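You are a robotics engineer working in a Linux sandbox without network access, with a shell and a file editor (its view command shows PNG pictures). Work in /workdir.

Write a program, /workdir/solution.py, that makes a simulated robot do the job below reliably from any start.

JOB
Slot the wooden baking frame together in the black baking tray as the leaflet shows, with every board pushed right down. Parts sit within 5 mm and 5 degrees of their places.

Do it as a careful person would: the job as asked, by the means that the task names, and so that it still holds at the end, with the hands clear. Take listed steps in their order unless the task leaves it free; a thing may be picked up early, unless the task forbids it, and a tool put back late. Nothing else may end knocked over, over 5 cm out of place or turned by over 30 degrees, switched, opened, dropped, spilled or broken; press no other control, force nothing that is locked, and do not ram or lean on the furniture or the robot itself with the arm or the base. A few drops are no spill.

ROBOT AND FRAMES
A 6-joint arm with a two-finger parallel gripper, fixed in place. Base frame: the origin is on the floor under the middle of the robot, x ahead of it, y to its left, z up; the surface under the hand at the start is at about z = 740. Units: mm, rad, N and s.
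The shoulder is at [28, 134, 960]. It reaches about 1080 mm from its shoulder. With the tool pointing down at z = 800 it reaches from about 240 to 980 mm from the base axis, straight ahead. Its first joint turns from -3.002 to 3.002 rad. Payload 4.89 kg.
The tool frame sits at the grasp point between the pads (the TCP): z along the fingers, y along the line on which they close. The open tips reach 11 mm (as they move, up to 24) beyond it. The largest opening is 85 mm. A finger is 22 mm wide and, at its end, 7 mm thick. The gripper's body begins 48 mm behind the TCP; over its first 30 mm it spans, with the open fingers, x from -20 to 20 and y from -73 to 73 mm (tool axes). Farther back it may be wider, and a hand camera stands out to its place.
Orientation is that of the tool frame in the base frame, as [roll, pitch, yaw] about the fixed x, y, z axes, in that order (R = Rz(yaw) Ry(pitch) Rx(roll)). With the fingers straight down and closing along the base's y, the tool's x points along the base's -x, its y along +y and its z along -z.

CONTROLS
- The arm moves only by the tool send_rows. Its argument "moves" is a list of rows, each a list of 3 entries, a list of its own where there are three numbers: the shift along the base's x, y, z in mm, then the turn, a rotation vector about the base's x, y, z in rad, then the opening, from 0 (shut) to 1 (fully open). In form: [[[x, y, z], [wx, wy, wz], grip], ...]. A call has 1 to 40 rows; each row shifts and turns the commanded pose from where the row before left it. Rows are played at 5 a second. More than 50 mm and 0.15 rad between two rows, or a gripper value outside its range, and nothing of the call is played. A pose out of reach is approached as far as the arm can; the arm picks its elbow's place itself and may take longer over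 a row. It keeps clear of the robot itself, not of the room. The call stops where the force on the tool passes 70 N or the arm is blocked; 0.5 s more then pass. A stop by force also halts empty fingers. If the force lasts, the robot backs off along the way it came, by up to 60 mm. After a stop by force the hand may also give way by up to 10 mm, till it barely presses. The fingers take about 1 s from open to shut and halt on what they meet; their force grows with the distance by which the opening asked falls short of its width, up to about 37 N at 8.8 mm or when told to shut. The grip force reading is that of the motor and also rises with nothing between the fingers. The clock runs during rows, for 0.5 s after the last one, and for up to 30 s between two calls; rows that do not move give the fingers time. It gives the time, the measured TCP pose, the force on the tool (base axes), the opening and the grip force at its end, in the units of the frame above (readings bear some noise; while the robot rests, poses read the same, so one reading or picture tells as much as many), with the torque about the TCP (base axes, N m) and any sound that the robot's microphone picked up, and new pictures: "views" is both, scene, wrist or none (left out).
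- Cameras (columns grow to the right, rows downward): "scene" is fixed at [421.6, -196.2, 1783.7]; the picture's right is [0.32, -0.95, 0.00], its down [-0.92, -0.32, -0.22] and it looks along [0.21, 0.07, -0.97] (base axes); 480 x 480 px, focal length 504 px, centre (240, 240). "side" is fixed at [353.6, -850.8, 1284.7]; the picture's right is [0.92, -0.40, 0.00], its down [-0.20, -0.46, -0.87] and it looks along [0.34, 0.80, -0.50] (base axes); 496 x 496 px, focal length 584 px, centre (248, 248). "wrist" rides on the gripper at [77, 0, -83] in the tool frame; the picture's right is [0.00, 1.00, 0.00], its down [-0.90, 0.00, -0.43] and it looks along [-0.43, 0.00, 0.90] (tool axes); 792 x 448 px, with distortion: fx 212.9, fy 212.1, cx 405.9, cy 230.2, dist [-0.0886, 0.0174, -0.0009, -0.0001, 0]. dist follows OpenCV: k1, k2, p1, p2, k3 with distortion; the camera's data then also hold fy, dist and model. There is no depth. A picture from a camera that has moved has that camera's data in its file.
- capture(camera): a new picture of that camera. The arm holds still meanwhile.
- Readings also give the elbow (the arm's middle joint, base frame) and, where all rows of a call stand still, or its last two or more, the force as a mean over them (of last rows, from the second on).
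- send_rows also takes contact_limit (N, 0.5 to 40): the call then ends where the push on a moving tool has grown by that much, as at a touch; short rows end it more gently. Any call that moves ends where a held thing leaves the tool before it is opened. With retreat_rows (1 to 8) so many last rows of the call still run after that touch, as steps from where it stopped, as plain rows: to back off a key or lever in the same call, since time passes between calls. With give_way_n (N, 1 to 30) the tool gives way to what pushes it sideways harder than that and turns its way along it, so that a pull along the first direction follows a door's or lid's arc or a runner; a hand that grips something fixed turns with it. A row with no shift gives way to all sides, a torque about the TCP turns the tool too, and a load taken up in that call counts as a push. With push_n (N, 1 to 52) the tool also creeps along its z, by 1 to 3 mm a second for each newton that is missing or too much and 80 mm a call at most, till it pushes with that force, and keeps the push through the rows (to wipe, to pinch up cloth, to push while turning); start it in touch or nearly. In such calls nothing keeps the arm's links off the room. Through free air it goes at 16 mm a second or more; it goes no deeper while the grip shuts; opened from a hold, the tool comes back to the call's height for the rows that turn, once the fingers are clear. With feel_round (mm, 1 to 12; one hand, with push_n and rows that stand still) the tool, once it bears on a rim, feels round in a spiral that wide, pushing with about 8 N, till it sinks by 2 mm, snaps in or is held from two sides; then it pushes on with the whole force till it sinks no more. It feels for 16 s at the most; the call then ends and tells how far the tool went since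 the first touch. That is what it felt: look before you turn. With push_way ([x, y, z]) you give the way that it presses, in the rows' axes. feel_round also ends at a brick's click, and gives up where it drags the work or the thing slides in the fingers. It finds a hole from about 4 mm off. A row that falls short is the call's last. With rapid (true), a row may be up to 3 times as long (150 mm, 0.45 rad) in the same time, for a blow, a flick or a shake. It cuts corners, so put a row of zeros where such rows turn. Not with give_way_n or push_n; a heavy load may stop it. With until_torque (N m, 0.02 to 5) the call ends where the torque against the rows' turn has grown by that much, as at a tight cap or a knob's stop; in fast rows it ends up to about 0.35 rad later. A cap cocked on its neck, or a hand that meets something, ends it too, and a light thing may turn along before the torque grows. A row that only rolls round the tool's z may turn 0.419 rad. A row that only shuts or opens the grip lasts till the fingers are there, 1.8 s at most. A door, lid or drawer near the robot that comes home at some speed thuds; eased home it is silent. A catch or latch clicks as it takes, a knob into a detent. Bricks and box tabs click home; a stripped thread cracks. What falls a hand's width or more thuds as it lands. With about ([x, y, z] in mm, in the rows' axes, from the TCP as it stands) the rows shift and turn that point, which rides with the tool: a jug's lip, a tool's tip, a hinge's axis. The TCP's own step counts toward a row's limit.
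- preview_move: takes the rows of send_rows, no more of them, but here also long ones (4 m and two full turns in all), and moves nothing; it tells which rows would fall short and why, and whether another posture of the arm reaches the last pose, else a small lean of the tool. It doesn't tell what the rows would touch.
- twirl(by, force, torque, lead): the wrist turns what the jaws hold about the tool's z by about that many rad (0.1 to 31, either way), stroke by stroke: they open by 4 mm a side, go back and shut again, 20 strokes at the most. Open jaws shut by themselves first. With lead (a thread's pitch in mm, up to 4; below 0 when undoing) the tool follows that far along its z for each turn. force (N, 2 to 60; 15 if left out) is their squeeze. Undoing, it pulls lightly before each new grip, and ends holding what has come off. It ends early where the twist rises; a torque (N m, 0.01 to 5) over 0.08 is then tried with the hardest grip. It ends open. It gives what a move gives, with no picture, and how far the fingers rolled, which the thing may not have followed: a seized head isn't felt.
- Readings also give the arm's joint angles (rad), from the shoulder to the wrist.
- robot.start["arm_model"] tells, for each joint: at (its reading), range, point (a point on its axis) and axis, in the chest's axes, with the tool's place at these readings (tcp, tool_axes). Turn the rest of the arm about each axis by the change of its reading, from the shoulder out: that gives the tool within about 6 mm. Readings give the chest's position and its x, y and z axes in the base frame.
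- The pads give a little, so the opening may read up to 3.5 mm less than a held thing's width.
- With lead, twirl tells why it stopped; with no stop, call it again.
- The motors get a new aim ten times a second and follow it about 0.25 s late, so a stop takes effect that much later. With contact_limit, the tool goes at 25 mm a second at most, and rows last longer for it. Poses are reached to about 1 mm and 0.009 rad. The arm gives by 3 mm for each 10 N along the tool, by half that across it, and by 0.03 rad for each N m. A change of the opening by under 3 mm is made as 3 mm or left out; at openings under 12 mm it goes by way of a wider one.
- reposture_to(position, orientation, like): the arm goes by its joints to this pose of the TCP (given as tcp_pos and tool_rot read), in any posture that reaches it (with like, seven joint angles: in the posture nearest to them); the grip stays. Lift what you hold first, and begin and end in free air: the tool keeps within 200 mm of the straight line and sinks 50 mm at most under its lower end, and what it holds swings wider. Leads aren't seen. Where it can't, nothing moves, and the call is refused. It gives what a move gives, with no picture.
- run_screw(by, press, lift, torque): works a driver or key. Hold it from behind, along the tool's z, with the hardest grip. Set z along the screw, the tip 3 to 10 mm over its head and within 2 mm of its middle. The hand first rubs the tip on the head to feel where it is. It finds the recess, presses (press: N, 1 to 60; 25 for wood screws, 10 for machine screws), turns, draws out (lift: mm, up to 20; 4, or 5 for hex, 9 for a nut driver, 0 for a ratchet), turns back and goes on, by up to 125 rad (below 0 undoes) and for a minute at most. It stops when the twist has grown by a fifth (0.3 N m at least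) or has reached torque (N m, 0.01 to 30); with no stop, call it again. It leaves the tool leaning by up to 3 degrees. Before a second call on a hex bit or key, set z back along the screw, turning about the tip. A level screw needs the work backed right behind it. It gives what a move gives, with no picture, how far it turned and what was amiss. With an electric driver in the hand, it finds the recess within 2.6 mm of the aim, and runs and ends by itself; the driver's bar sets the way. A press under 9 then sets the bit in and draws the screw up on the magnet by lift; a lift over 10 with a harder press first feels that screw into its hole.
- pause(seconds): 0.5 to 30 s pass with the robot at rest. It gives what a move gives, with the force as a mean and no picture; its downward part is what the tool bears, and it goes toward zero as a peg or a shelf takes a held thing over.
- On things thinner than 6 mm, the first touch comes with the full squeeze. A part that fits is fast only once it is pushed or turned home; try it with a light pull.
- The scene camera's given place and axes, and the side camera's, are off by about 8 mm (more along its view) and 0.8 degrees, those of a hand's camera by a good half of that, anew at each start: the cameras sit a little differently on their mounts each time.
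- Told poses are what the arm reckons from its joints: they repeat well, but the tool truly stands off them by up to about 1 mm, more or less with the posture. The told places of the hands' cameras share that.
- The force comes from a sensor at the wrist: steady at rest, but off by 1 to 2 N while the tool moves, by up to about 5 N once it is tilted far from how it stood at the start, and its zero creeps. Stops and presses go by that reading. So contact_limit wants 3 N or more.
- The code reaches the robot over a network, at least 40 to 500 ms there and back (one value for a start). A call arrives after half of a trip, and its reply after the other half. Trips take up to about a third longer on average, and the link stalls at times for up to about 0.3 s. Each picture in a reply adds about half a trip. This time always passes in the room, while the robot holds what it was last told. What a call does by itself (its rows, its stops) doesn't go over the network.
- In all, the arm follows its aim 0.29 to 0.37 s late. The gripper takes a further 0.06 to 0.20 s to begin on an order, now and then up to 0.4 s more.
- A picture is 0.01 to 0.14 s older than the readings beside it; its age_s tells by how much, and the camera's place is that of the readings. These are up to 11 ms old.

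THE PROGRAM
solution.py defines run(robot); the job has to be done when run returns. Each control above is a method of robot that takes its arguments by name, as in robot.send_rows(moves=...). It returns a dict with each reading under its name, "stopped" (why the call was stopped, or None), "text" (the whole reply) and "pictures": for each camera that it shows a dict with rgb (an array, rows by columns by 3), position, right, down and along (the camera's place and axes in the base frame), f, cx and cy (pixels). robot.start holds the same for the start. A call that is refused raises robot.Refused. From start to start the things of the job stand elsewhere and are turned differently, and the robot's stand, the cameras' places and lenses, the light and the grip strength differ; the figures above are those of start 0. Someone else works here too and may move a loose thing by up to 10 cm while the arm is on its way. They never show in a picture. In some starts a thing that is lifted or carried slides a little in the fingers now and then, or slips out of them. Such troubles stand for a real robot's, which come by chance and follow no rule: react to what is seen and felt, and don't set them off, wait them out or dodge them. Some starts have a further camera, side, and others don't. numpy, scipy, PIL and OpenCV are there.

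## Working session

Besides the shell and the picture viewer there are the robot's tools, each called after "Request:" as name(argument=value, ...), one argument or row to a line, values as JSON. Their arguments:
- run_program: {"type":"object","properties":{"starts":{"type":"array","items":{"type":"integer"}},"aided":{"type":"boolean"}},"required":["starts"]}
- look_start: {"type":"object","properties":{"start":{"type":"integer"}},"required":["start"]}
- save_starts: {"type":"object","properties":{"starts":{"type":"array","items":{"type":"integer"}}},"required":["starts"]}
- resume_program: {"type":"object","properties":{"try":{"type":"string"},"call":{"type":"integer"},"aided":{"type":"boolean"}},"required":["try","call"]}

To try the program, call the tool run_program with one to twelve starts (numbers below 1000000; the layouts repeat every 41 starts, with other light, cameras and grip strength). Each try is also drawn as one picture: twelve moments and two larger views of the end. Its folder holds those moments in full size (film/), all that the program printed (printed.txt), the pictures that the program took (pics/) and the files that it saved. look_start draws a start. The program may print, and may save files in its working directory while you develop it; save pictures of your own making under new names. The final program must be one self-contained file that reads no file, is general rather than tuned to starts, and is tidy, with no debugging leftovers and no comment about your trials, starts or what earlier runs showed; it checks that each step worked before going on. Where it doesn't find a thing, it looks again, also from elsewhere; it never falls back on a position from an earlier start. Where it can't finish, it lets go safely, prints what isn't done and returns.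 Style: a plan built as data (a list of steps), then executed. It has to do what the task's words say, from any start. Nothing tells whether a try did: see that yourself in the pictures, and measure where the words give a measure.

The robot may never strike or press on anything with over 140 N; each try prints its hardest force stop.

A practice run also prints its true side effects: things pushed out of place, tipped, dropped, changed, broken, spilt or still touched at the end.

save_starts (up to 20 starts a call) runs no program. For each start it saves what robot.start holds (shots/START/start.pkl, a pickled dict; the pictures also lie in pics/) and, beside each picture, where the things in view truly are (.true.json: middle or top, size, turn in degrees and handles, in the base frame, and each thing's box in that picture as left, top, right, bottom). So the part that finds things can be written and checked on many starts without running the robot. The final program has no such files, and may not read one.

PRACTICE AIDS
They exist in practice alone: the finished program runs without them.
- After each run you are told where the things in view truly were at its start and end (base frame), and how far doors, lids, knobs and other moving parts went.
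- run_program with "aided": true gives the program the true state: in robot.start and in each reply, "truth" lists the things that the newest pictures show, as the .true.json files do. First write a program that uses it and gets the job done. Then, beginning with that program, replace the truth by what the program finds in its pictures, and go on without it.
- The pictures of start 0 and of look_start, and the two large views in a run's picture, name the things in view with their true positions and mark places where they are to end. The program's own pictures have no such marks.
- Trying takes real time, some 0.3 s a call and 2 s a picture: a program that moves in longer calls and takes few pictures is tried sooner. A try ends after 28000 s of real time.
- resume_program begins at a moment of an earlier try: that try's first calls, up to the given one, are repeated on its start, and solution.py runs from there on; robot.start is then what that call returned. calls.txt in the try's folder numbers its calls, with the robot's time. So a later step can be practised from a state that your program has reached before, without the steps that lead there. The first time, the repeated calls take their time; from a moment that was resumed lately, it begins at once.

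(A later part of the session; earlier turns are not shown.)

View /workdir/dev/t.png

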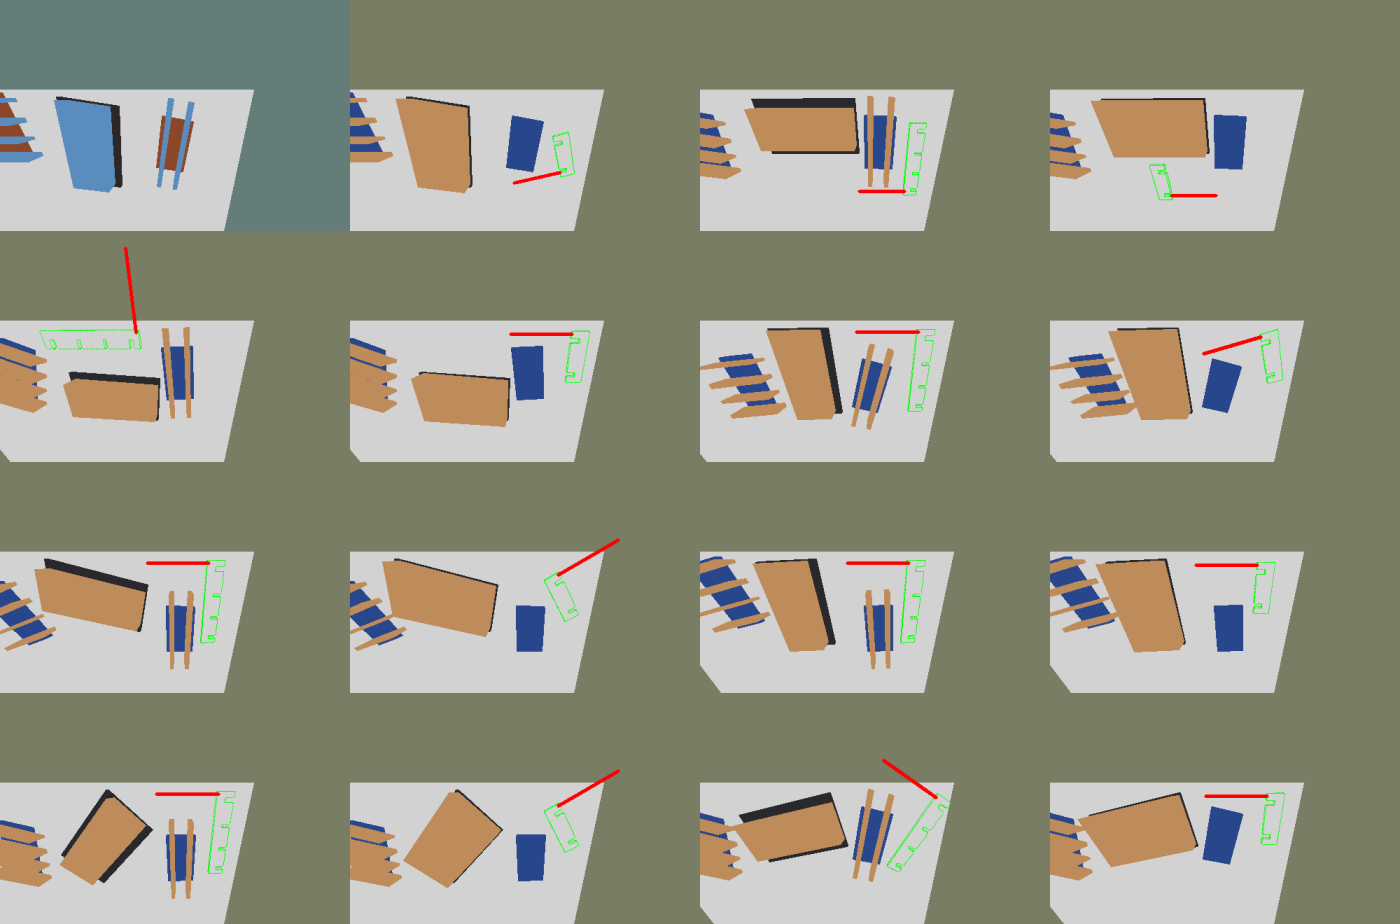

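```bash
cd /workdir; ls; ls dev; wc -l dev/part1_vision.py dev/part2_job.py; cat dev/build.sh; cat dev/part1_vision.py
```

```text
dev
pics
runs
shots
solution.py
start0
b2.py
build.sh
bundle.py
col.py
core.py
drop.py
ev.py
exp_head.py
fitgeo.py
geo.py
held.pkl
held_set.py
layouts.py
lg
loose.pkl
loose_set.py
o.png
part1_v015.bak
part1_vision.py
part2_job.py
part2_v015.bak
rec.py
sheet.py
sheet_scene_0.png
sheet_scene_12.png
sheet_scene_24.png
sheet_scene_36.png
sheet_side_0.png
sheet_side_12.png
sheet_side_24.png
sheet_side_36.png
shim.py
t.png
t.py
t2.png
t_cal.py
t_h2.py
t_held.py
t_len.py
t_loose.py
t_patch.py
t_scene.py
test_survey.py
truth.txt
  501 dev/part1_vision.py
  618 dev/part2_job.py
 1119 total
#!/bin/bash
cd /workdir; cat dev/part1_vision.py dev/part2_job.py > dev/core.py
if [ "$1" = final ]; then cp dev/core.py solution.py; else cat dev/core.py $1 dev/shim.py > solution.py; fi
python3 -c "import solution"
"""Slot the wooden baking frame together in the black baking tray.

The fixed camera tells roughly where things are. The hand camera, calibrated on
the tray, then measures each thing by fitting its known edges to the picture.
Lengths are in mm, angles in rad, forces in N; poses are 4 x 4 matrices.
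"""
from dataclasses import dataclass

import cv2
import numpy as np
from scipy.spatial.transform import Rotation

GAMMA = 2.2
TABLE = 740.0
STAND_TOP, PEG_TOP = TABLE + 6.0, TABLE + 22.0
TRAY_FLOOR = TABLE + 4.0
HEIGHT = 58.0                      # of every board
SLOT_DEPTH, CHAMFER = 29.3, 2.0
RAIL_Y, END_X, DIVIDER_X = 60.0, 132.0, 44.0    # places, from the tray's middle
THICK_SLOT, THIN_SLOT = 15.4, 10.3
BITE = 11.0                        # the TCP grips this far under a board's top


# ---------------------------------------------------------------- geometry

def pose(at=(0, 0, 0), turn=(0, 0, 0)):
    matrix = np.eye(4)
    matrix[:3, :3] = Rotation.from_rotvec(turn).as_matrix()
    matrix[:3, 3] = at
    return matrix


def level(x, y, z, yaw=0.0):
    return pose((x, y, z), (0, 0, yaw))


def lifted(frame, by):
    return pose((0, 0, by)) @ frame


def at_height(frame, z):
    return lifted(frame, z - frame[2, 3])


def apply(frame, points):
    return points @ frame[:3, :3].T + frame[:3, 3]


def turn_of(frame):
    return Rotation.from_matrix(frame[:3, :3]).as_rotvec()


def yaw_of(frame):
    return np.arctan2(frame[1, 0], frame[0, 0])


def wrap(angle, period=2 * np.pi):
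    return (angle + period / 2) % period - period / 2


def unit(vectors):
    return vectors / np.linalg.norm(vectors, axis=-1, keepdims=True)


def apart(a, b):
    return np.linalg.norm(a[:2, 3] - b[:2, 3])


def upright(frame):
    """The frame with its tilt taken out."""
    return level(*frame[:3, 3], yaw_of(frame))


def facing(frame, yaw):
    """The frame or its half turn about z, whichever points nearer to yaw."""
    return frame if abs(wrap(yaw_of(frame) - yaw)) <= np.pi / 2 else frame @ level(0, 0, 0, np.pi)


def hidden_by(boxes, frame, eye, points):
    """Which points the boxes (low and high corners in the frame) hide from the eye."""
    back = np.linalg.inv(frame)
    eye = apply(back, eye)
    rays = apply(back, points) - eye + 1e-7
    a = (boxes[None, :, 0] - eye) / rays[:, None]
    b = (boxes[None, :, 1] - eye) / rays[:, None]
    enter, leave = np.minimum(a, b).max(2), np.maximum(a, b).min(2)
    short = 1 - 1.5 / np.linalg.norm(rays, axis=1)[:, None]
    return ((enter < leave) & (enter < short) & (leave > 0)).any(1)


inv = np.linalg.inv
DOWN = pose(turn=(0, np.pi, 0))    # fingers down, hand camera on the side of -x
HOLD = inv(pose((0, 0, HEIGHT / 2 - BITE)) @ DOWN)     # a gripped board, in the tool frame


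# ------------------------------------------------------------------ shapes

class Shape:
    """An outline in x and z, drawn out along y, with points along its edges."""

    def __init__(self, name, colour, outline, width, boxes, core):
        self.name, self.colour = name, colour
        outline = np.array(outline, float)
        self.half = np.array([outline[:, 0].max(), width / 2, outline[:, 1].max()])
        self.boxes = np.sort(np.array(boxes, float), axis=1) + [[0.1], [-0.1]]
        self.core = np.array(core, float)
        corners = np.insert(outline, 1, 0, axis=1)
        ahead = np.roll(corners, -1, axis=0)
        y = np.array([0.0, 1.0, 0.0])
        normals = np.cross(y, unit(ahead - corners))
        normals *= np.sign((normals * corners).sum(1) @ np.linalg.norm(ahead - corners, axis=1))
        side = y * width / 2
        rows = []
        for i, (a, b) in enumerate(zip(corners, ahead)):
            for p, q, other in ((a - side, b - side, -y), (a + side, b + side, y),
                                (a - side, a + side, normals[i - 1])):
                length = np.linalg.norm(q - p)
                if length > 6:
                    count = int(length / (1.5 if length < 16 else 3))
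                    rows += [(p + s * unit(q - p), unit(q - p), normals[i], other)
                             for s in np.linspace(2, length - 2, count)]
        self.points, self.tangents, self.face_a, self.face_b = np.array(rows).transpose(1, 0, 2)


def board(name, length, thickness, slots, slots_up):
    """A board on its edge, with slots (middle, width) cut to half its height."""
    x, y, z = length / 2, thickness / 2, HEIGHT / 2
    root = z - SLOT_DEPTH
    cuts = sorted([-x, x] + [side * middle + wall * width / 2 for middle, width in slots
                             for side in (-1, 1) for wall in (-1, 1)])
    outline, boxes = [], [((-x, -y, -z), (x, y, root))]
    core = [(u, 0, -z / 2) for u in np.linspace(4 - x, x - 4, 10)]
    for a, b in zip(cuts[::2], cuts[1::2]):
        outline += [(a, root), (a, z - CHAMFER), (a + CHAMFER, z),
                    (b - CHAMFER, z), (b, z - CHAMFER), (b, root)]
        boxes += [((a, -y, root), (b, y, z - CHAMFER)), ((a + CHAMFER, -y, root), (b - CHAMFER, y, z))]
        core += [(u, 0, z - 5) for u in np.linspace(a + 5, b - 5, 2 + int((b - a) / 50))]
    outline[0], outline[-1] = (-x, -z), (x, -z)
    flip = np.array([1, 1, 1 if slots_up else -1])
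    return Shape(name, "wood", np.array(outline) * flip[::2], thickness,
                 np.array(boxes) * flip, np.array(core) * flip)


def tray(length, width, height, wall):
    x, y, z = length / 2, width / 2, height / 2
    walls = [((-x, s * y, -z), (x, s * (y - wall), z)) for s in (-1, 1)]
    walls += [((s * x, -y, -z), (s * (x - wall), y, z)) for s in (-1, 1)]
    core = [(u, s * (y - 7), z) for u in np.linspace(7 - x, x - 7, 8) for s in (-1, 1)]
    core += [(s * (x - 7), v, z) for v in np.linspace(7 - y, y - 7, 6) for s in (-1, 1)]
    return Shape("baking tray", "black", [(-x, -z), (x, -z), (x, z), (-x, z)], width,
                 walls + [((-x, -y, -z), (x, y, wall - z))], core)


TRAY = tray(332, 192, 15.6, 3)
LONG = board("long board", 320, 14, [(END_X, THICK_SLOT), (DIVIDER_X, THIN_SLOT)], True)
END = board("end board", 180, 14, [(RAIL_Y, THICK_SLOT)], False)
DIVIDER = board("thin divider", 180, 9, [(RAIL_Y, THICK_SLOT)], False)

# How far a fit may move a thing along and about its own axes (standard deviations).
ON_TABLE = (30, 30, 0.02, 1e-4, 1e-4, 0.3)
SEATED = (30, 30, 0.3, 0.003, 0.001, 0.3)
STANDING = (30, 30, 2, 0.003, 0.001, 0.3)
FALLEN = (30, 30, 30, 0.4, 0.2, 0.3)
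IN_HAND = (10, 2, 8, 0.002, 1e-4, 0.01)
MOUNT = (6, 6, 10, 0.01, 0.01, 0.01)


@dataclass(eq=False)
class Thing:
    shape: Shape
    pose: np.ndarray
    slack: tuple = STANDING
    score: float = 0.0


# ------------------------------------------------------------------ vision

class View:
    """A picture with its camera, and maps of the colours that matter."""

    def __init__(self, picture, mount=np.eye(4), tool=None, opening=0.0):
        self.rgb = np.asarray(picture["rgb"], np.float32)
        axes = np.column_stack([picture[key] for key in ("right", "down", "along")])
        self.told = pose(picture["position"], Rotation.from_matrix(axes).as_rotvec())
        self.camera = self.told @ mount
        self.focal = np.array([picture["f"], picture.get("fy", picture["f"])])
        self.centre = np.array([picture["cx"], picture["cy"]]) - 0.5
        self.dist = picture.get("dist", np.zeros(5))
        self.tool, gap = tool, opening / 2
        finger = [((-22, gap, -120), (22, gap + 45, -12)), ((-14, gap - 2, -20), (14, gap + 22, 26))]
        self.gripper = np.sort([((-22, -50, -120), (22, 50, -52)), *finger, *np.multiply(finger, [1, -1, 1])], axis=1)
        self.light = (self.rgb / 255) ** GAMMA
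        self.maps = self.colour_maps()

    def colour_maps(self):
        smooth = cv2.GaussianBlur(self.rgb, (0, 0), 0.7)
        pixels = smooth[::4, ::4].reshape(-1, 3)
        light = pixels.min(1)
        table = np.median(pixels[light >= np.percentile(light, 80)], axis=0)
        r, g, b = np.moveaxis(smooth / table, 2, 0)

        def ramp(value, low, high):
            return np.clip((value - low) / (high - low), 0, 1)

        warmth, redness = (r - b) / (r + b + 0.1), (r - g) / (r + g + 0.1)
        wood = np.maximum(ramp(warmth, 0.11, 0.19) * ramp(redness, 0.025, 0.055),
                          ramp(warmth, 0.05, 0.09) * ramp(redness, 0.04, 0.065))
        grey, dim = (1 - wood) * ramp(warmth, -0.28, -0.2), ramp(g, 0.62, 0.5)
        slopes = np.array(np.gradient(np.log(smooth + 30), axis=(0, 1)))
        return {"wood": wood, "black": grey * dim, "bare": grey * (1 - dim),
                "edge": ramp(np.sqrt((slopes ** 2).sum((0, 3))), 0.025, 0.12)}

    def pixels(self, local):
        """Pixels of points in the camera's own frame; far off the picture if behind it."""
        depth = np.maximum(local[..., 2], 1.0)
        x, y = np.clip(local[..., 0] / depth, -4, 4), np.clip(local[..., 1] / depth, -4, 4)
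        k1, k2, p1, p2, k3 = self.dist
        r2 = x * x + y * y
        gain = 1 + r2 * (k1 + r2 * (k2 + r2 * k3))
        bent = np.stack([x * gain + 2 * p1 * x * y + p2 * (r2 + 2 * x * x),
                         y * gain + 2 * p2 * x * y + p1 * (r2 + 2 * y * y)], axis=-1)
        return bent * self.focal + self.centre

    def project(self, points):
        return self.pixels(apply(inv(self.camera), points))

    def shows(self, points, others=(), border=4, hand=True):
        """Which points lie in the picture, hidden neither by the hand nor by the others."""
        pixels, eye = self.project(points), self.camera[:3, 3]
        seen = ((pixels > border) & (pixels < np.array(self.rgb.shape[1::-1]) - border)).all(1)
        if hand and self.tool is not None:
            seen &= ~hidden_by(self.gripper, self.tool, eye, points)
        for other in others:
            seen &= ~hidden_by(other.shape.boxes, other.pose, eye, points)
        return seen

    def beyond(self, points):
        """Points far out on the same lines of sight."""
        return points + 3 * (points - self.camera[:3, 3])

    def tells(self, points, colour, others):
        """Which points are in view, with nothing else of that colour in front of them or behind."""
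        alike = [other for other in others if other.shape.colour == colour]
        rest = [other for other in others if other.shape.colour != colour]
        return self.shows(points, rest) & self.shows(self.beyond(points), alike, hand=False)


def sample(image, pixels):
    pixels = pixels.astype(np.float32)
    return cv2.remap(image, pixels[..., 0], pixels[..., 1], cv2.INTER_LINEAR, borderMode=cv2.BORDER_REPLICATE)


def rate(view, shape, rest, spots, others=()):
    """How well the picture shows the shape at each spot (x, y, yaw), from 0 to 1.

    rest is its pose at the spot (0, 0, 0). Its colour must lie within its outline, and not round it.
    """
    half = np.abs(rest[:3, :3]) @ shape.half
    cos, sin = np.cos(spots[:, 2:]), np.sin(spots[:, 2:])
    eye = view.camera[:2, 3] - spots[:, :2]
    eye = np.hstack([cos * eye[:, :1] + sin * eye[:, 1:], cos * eye[:, 1:] - sin * eye[:, :1]])

    def mean(colour, x, y, z):
        x, y, z = np.broadcast_arrays(spots[:, :1] + cos * x - sin * y, spots[:, 1:2] + sin * x + cos * y, z)
        points = np.stack([x, y, z], axis=-1)
        seen = view.tells(points.reshape(-1, 3), colour, others).reshape(x.shape)
        return (sample(view.maps[colour], view.project(points)) * seen).sum(1), seen.sum(1)

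    inside, count = mean(shape.colour, *apply(rest, shape.core).T)
    score = inside / np.maximum(count, 0.35 * len(shape.core))
    for axis in (0, 1):
        spill = count = 0
        for side in (-1, 1):
            broad = half[1 - axis] > 20
            ring = [np.linspace(-0.8, 0.8, 8) * half[1 - axis] if broad else 0] * 2
            ring[axis] = side * (half[axis] + (6 if broad else np.array([6, 15, 25])))
            z = rest[2, 3] + np.where(side * eye[:, axis:axis + 1] > half[axis] + 6, -half[2], half[2])
            total, seen = mean(shape.colour, *ring, z)
            spill, count = spill + total, count + seen
        score *= 1 - (spill + 0.15) / (count + 0.5)
    return score


def grid(middle, reach, step):
    """All spots (x, y, yaw) within reach of the middle."""
    axes = [m + s * np.arange(-round(r / s), round(r / s) + 1) for m, r, s in zip(middle, reach, step)]
    return np.stack(np.meshgrid(*axes, indexing="ij"), axis=-1).reshape(-1, 3)


def search(view, shape, rest, spots, others=(), most=1):
    """The best of the spots for the shape, each clear of the better ones, as things."""
    probes = apply(rest, shape.core)[[0, 4, 9]]
    likely = np.zeros(len(spots))
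    cos, sin = np.cos(spots[:, 2]), np.sin(spots[:, 2])
    size = np.array(view.rgb.shape[1::-1]) - 1
    for x, y, z in probes:
        points = np.column_stack([spots[:, 0] + cos * x - sin * y, spots[:, 1] + sin * x + cos * y,
                                  np.full(len(spots), z)])
        u, v = np.clip(view.project(points), 0, size).round().astype(int).T
        likely += view.maps[shape.colour][v, u]
    spots = spots[likely >= min(1.5, likely.max())]
    scores = np.concatenate([rate(view, shape, rest, part, others)
                             for part in np.array_split(spots, 1 + len(spots) // 3000)])
    found = []
    while len(found) < most and scores.max() > 0:
        best = spots[scores.argmax()]
        near = grid(best, (4, 4, 0.03), (1.4, 1.4, 0.01))
        fine = rate(view, shape, rest, near, others)
        x, y, yaw = near[fine > fine.max() - 0.01].mean(0)
        found.append(Thing(shape, level(x, y, 0, yaw) @ rest, score=fine.max()))
        offset = apply(inv(level(x, y, 0, yaw)), np.column_stack([spots[:, :2], 0 * scores]))
        room = np.abs(rest[:2, :3]) @ shape.half + 25
        scores = np.where((np.abs(offset[:, :2]) < room).all(1), 0, scores)
    return found


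def find_edges(view, thing, others, reach):
    """Match the thing's edges with those in the picture, up to reach pixels away.

    Gives the numbers of the shape's points that were sought, and for each of them
    the edge's pixel and normal in the picture and how far off that is (nan for none).
    """
    shape = thing.shape
    sight = unit(apply(inv(thing.pose), view.camera[:3, 3]) - shape.points)
    a, b = (sight * shape.face_a).sum(1), (sight * shape.face_b).sum(1)
    usable = (np.maximum(a, b) > 0.1) & (np.minimum(a, b) < 0.004)
    coarse = reach > 3
    if not coarse and shape is not TRAY:
        square = np.abs((shape.face_a * shape.face_b).sum(1)) < 0.1
        usable |= square & (np.minimum(a, b) > 0.05)
    index = np.flatnonzero(usable)
    index = index[view.shows(apply(thing.pose, shape.points[index]), [thing, *others], border=8)]
    if not len(index):
        return index, np.zeros((0, 2)), np.zeros((0, 2)), np.zeros(0)
    points = shape.points[index]
    pixels = view.project(apply(thing.pose, points))
    along = unit(view.project(apply(thing.pose, points + 0.5 * shape.tangents[index])) - pixels)
    outward = view.project(apply(thing.pose, points + shape.face_a[index] + shape.face_b[index])) - pixels
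    normals = along[:, ::-1] * [1, -1]
    normals *= np.where((normals * outward).sum(1) < 0, -1, 1)[:, None]

    steps = np.arange(-reach - 1, reach + 1.01, 0.25)
    image = view.maps[shape.colour] if coarse else view.light
    profile = sum(sample(image, (pixels + k * along)[:, None] + steps[:, None] * normals[:, None])
                  for k in (-1, 0, 1)) / 3
    drop = profile[:, :-6] - profile[:, 6:]
    strength = drop / 0.25 if coarse else np.linalg.norm(drop, axis=2) / (
        0.065 * GAMMA * profile.mean((1, 2))[:, None] ** (1 - 1 / GAMMA) + 1e-4)
    steps = steps[3:-3]
    before, here, after = strength[:, :-2], strength[:, 1:-1], strength[:, 2:]
    peaks = (here >= before) & (here >= after) & (here > 1)
    best = (peaks * here * np.exp(-0.5 * (steps[1:-1] / reach) ** 2)).argmax(1)
    rows = np.arange(len(best))
    before, here, after = before[rows, best], here[rows, best], after[rows, best]
    shift = steps[best + 1] + 0.125 * (before - after) / np.minimum(before - 2 * here + after, -1e-6)
    return index, pixels + shift[:, None] * normals, normals, np.where(peaks[rows, best], shift, np.nan)


def fit(views, things, others=(), calibrate=False, reaches=(10, 6, 4, 2.5, 2, 1.5)):
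    """Move the things till their edges lie on those of the pictures.

    With calibrate, the hand camera's place on its mount is fitted too. Each thing's
    score becomes the share of its edges that match, in the view where that is least.
    """
    starts = [thing.pose for thing in things]
    mount = inv(views[0].told) @ views[0].camera
    slack = np.concatenate([thing.slack for thing in things] + [MOUNT if calibrate else [1e-6] * 6])
    change = np.zeros(len(slack))
    for reach in reaches:
        blocks, misses, shares = [], [], np.zeros((len(views), len(things)))
        for v, view in enumerate(views):
            for t, thing in enumerate(things):
                rest = [other for other in (*things, *others) if other is not thing]
                index, pixels, normals, off = find_edges(view, thing, rest, reach)
                found = np.isfinite(off)
                points, pixels, normals = thing.shape.points[index[found]], pixels[found], normals[found]
                to_camera = inv(view.camera) @ thing.pose
                local = apply(to_camera, points)
                miss = ((view.pixels(local) - pixels) * normals).sum(1)
                slope = np.column_stack([((view.pixels(local + 0.01 * axis) - pixels) * normals).sum(1) - miss
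                                         for axis in np.eye(3)]) / 0.01
                own = slope @ to_camera[:3, :3]
                block = np.zeros((len(miss), len(slack)))
                block[:, 6 * t:6 * t + 6] = np.hstack([own, np.cross(points, own)])
                block[:, -6:] = -np.hstack([slope, np.cross(local, slope)])
                blocks.append(block)
                misses.append(miss)
                shares[v, t] = (np.abs(miss) < 0.8).sum() / max(len(index), 30)
        jacobian, miss = np.vstack(blocks) * slack, np.concatenate(misses)
        step = np.zeros(len(slack))
        for scale in reach * np.array([1, 0.6, 0.4, 0.3, 0.2, 0.2, 0.2]):
            weighted = jacobian.T / (1 + ((miss + jacobian @ step) / scale) ** 2)
            step = -np.linalg.solve(weighted @ jacobian + np.eye(len(slack)), weighted @ miss + change / slack)
        change += step * slack
        moves = [pose(part[:3], part[3:]) for part in change.reshape(-1, 6)]
        for thing, start, move, share in zip(things, starts, moves, shares.min(0)):
            thing.pose, thing.score = start @ move, share
        for view in views:
            view.camera = view.told @ mount @ moves[-1]


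def fit_lengthwise(view, thing, others, span):
    """Slide a board along its length till its ends and slots match the picture, and fit it there.

    Tells whether the picture leaves no doubt about that place.
    """
    shape, eye = thing.shape, view.camera[:3, 3]
    x, y = np.meshgrid(np.arange(-shape.half[0] - span, shape.half[0] + span, 0.7),
                       np.array([-0.7, 0, 0.7]) * shape.half[1])
    top = apply(thing.pose, np.column_stack([x.ravel(), y.ravel(), np.full(x.size, shape.half[2])]))
    top = top[view.tells(top, "wood", others)]
    if not len(top):
        return False
    wooden = 2 * sample(view.maps["wood"], view.project(top)[None])[0] - 1
    across = shape.points[np.abs(shape.points[:, 1]) < 0.6 * shape.half[1]]
    shifts, gains = np.arange(-span, span + 0.1, 0.5), []
    for shift in shifts:
        moved = Thing(shape, thing.pose @ pose((shift, 0, 0)))
        edges = apply(moved.pose, across)
        seen = view.shows(edges, [moved, *others])
        gains.append(wooden[hidden_by(shape.boxes, moved.pose, eye, view.beyond(top))].sum()
                     + 2 * sample(view.maps["edge"], view.project(edges)[None])[0] @ seen
                     - 20 * (shift / span) ** 2)
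    gains = np.array(gains)
    best = shifts[gains.argmax()]
    thing.pose = thing.pose @ pose((best, 0, 0))
    fit([view], [thing], others, reaches=(2.5, 2.5, 2, 1.5))
    return gains.max() - gains[np.abs(shifts - best) > 4].max() > 6


def survey(view, shape, rest, most, others=(), middle=(720, -120), reach=(400, 720)):
    """Search a stretch of the table for the shape, turned any way; not in the tray, if it is among the others."""
    spots = grid((*middle, 0), (*reach, 0), (6, 6, 1))
    centres = spots + [0, 0, rest[2, 3]]
    u, v = np.clip(view.project(centres), 0, np.array(view.rgb.shape[1::-1]) - 1).round().astype(int).T
    free = (view.maps[shape.colour][v, u] > 0.4) & view.tells(centres, shape.colour, others)
    for other in others:
        if other.shape is TRAY:
            free &= (np.abs(apply(inv(other.pose), centres)[:, :2]) > TRAY.half[:2] + 8).any(1)
    if not free.any():
        return []
    yaws = np.arange(0, np.pi if rest[2, 2] > 0.99 else 2 * np.pi, 8 / shape.half[0])
    spots = np.column_stack([np.repeat(spots[free, :2], len(yaws), axis=0), np.tile(yaws, free.sum())])
    return search(view, shape, rest, spots, others, most)


def resting(shape, base, roll=0.0):
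    """The shape's pose when it is rolled about its length and its lowest edge is at the height base."""
    turn = pose(turn=(roll, 0, 0))
    return lifted(turn, base + np.abs(turn[2, :3]) @ shape.half)


def trays_near(view, guess, others=()):
    """Where the picture shows a black patch of the tray's size: near the guess, then farther off."""
    rest = level(0, 0, guess[2, 3])
    near = grid((*guess[:2, 3], yaw_of(guess)), (24, 24, 0.1), (4, 4, 0.025))
    for find, least in ((lambda: search(view, TRAY, rest, near, others), 0.7),
                        (lambda: survey(view, TRAY, rest, 1, others, guess[:2, 3], (140, 140)), 0.55)):
        for thing in find():
            if thing.score > least:
                yield Thing(TRAY, facing(thing.pose, yaw_of(guess)), ON_TABLE, thing.score)


def sight_standing(view, shapes, middle, others):
    """The boards that stand round the middle, each as the one of the shapes that fits it best."""
    rough = [thing for thing in survey(view, shapes[0], resting(shapes[0], STAND_TOP), 5, others, middle, (200, 200))
             if thing.score > 0.3]
    found = []
    for thing in rough:
        rest = [*others, *(other for other in rough if other is not thing)]
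        tries = [Thing(shape, thing.pose) for shape in shapes]
        for board in tries:
            fit([view], [board], rest, reaches=(8, 4, 2.5))
            fit_lengthwise(view, board, rest, 20)
        found.append(max(tries, key=lambda board: board.score))
    return [board for board in found if board.score > 0.6]


def maybe_fallen(view, shape, middle, others):
    """The ways in which a board could lie, lean or stand near the middle, the likeliest first."""
    found = [thing for roll in np.radians([0, 30, 60, 90]) for base in (TABLE, PEG_TOP)
             for thing in survey(view, shape, resting(shape, base, roll), 1, others, middle, (160, 160))]
    return sorted((thing for thing in found if thing.score > 0.3), key=lambda thing: -thing.score)


def sight_fallen(views, guesses, others):
    """Fit the guesses, and the same with the other edge on top, to several views; gives the best."""
    tries = [Thing(guess.shape, guess.pose @ pose(turn=(roll, 0, 0)), FALLEN)
             for guess in guesses for roll in (0, np.pi)]
    for thing in tries:
        fit(views, [thing], others, reaches=(16, 12, 8, 6, 4, 2.5, 2))
    best = max(tries, key=lambda thing: thing.score)
    fit(views, [best], others, reaches=(4, 2.5, 2, 1.5))
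    return best if best.score > 0.5 else None


def sight_held(view, shape, others):
    """How the board lies between the fingers; None if the picture does not tell."""
    thing = Thing(shape, view.tool @ HOLD, IN_HAND)
    fit([view], [thing], others, reaches=(10, 6, 4, 2.5))
    return thing if fit_lengthwise(view, thing, others, 12) and thing.score > 0.45 else None
```

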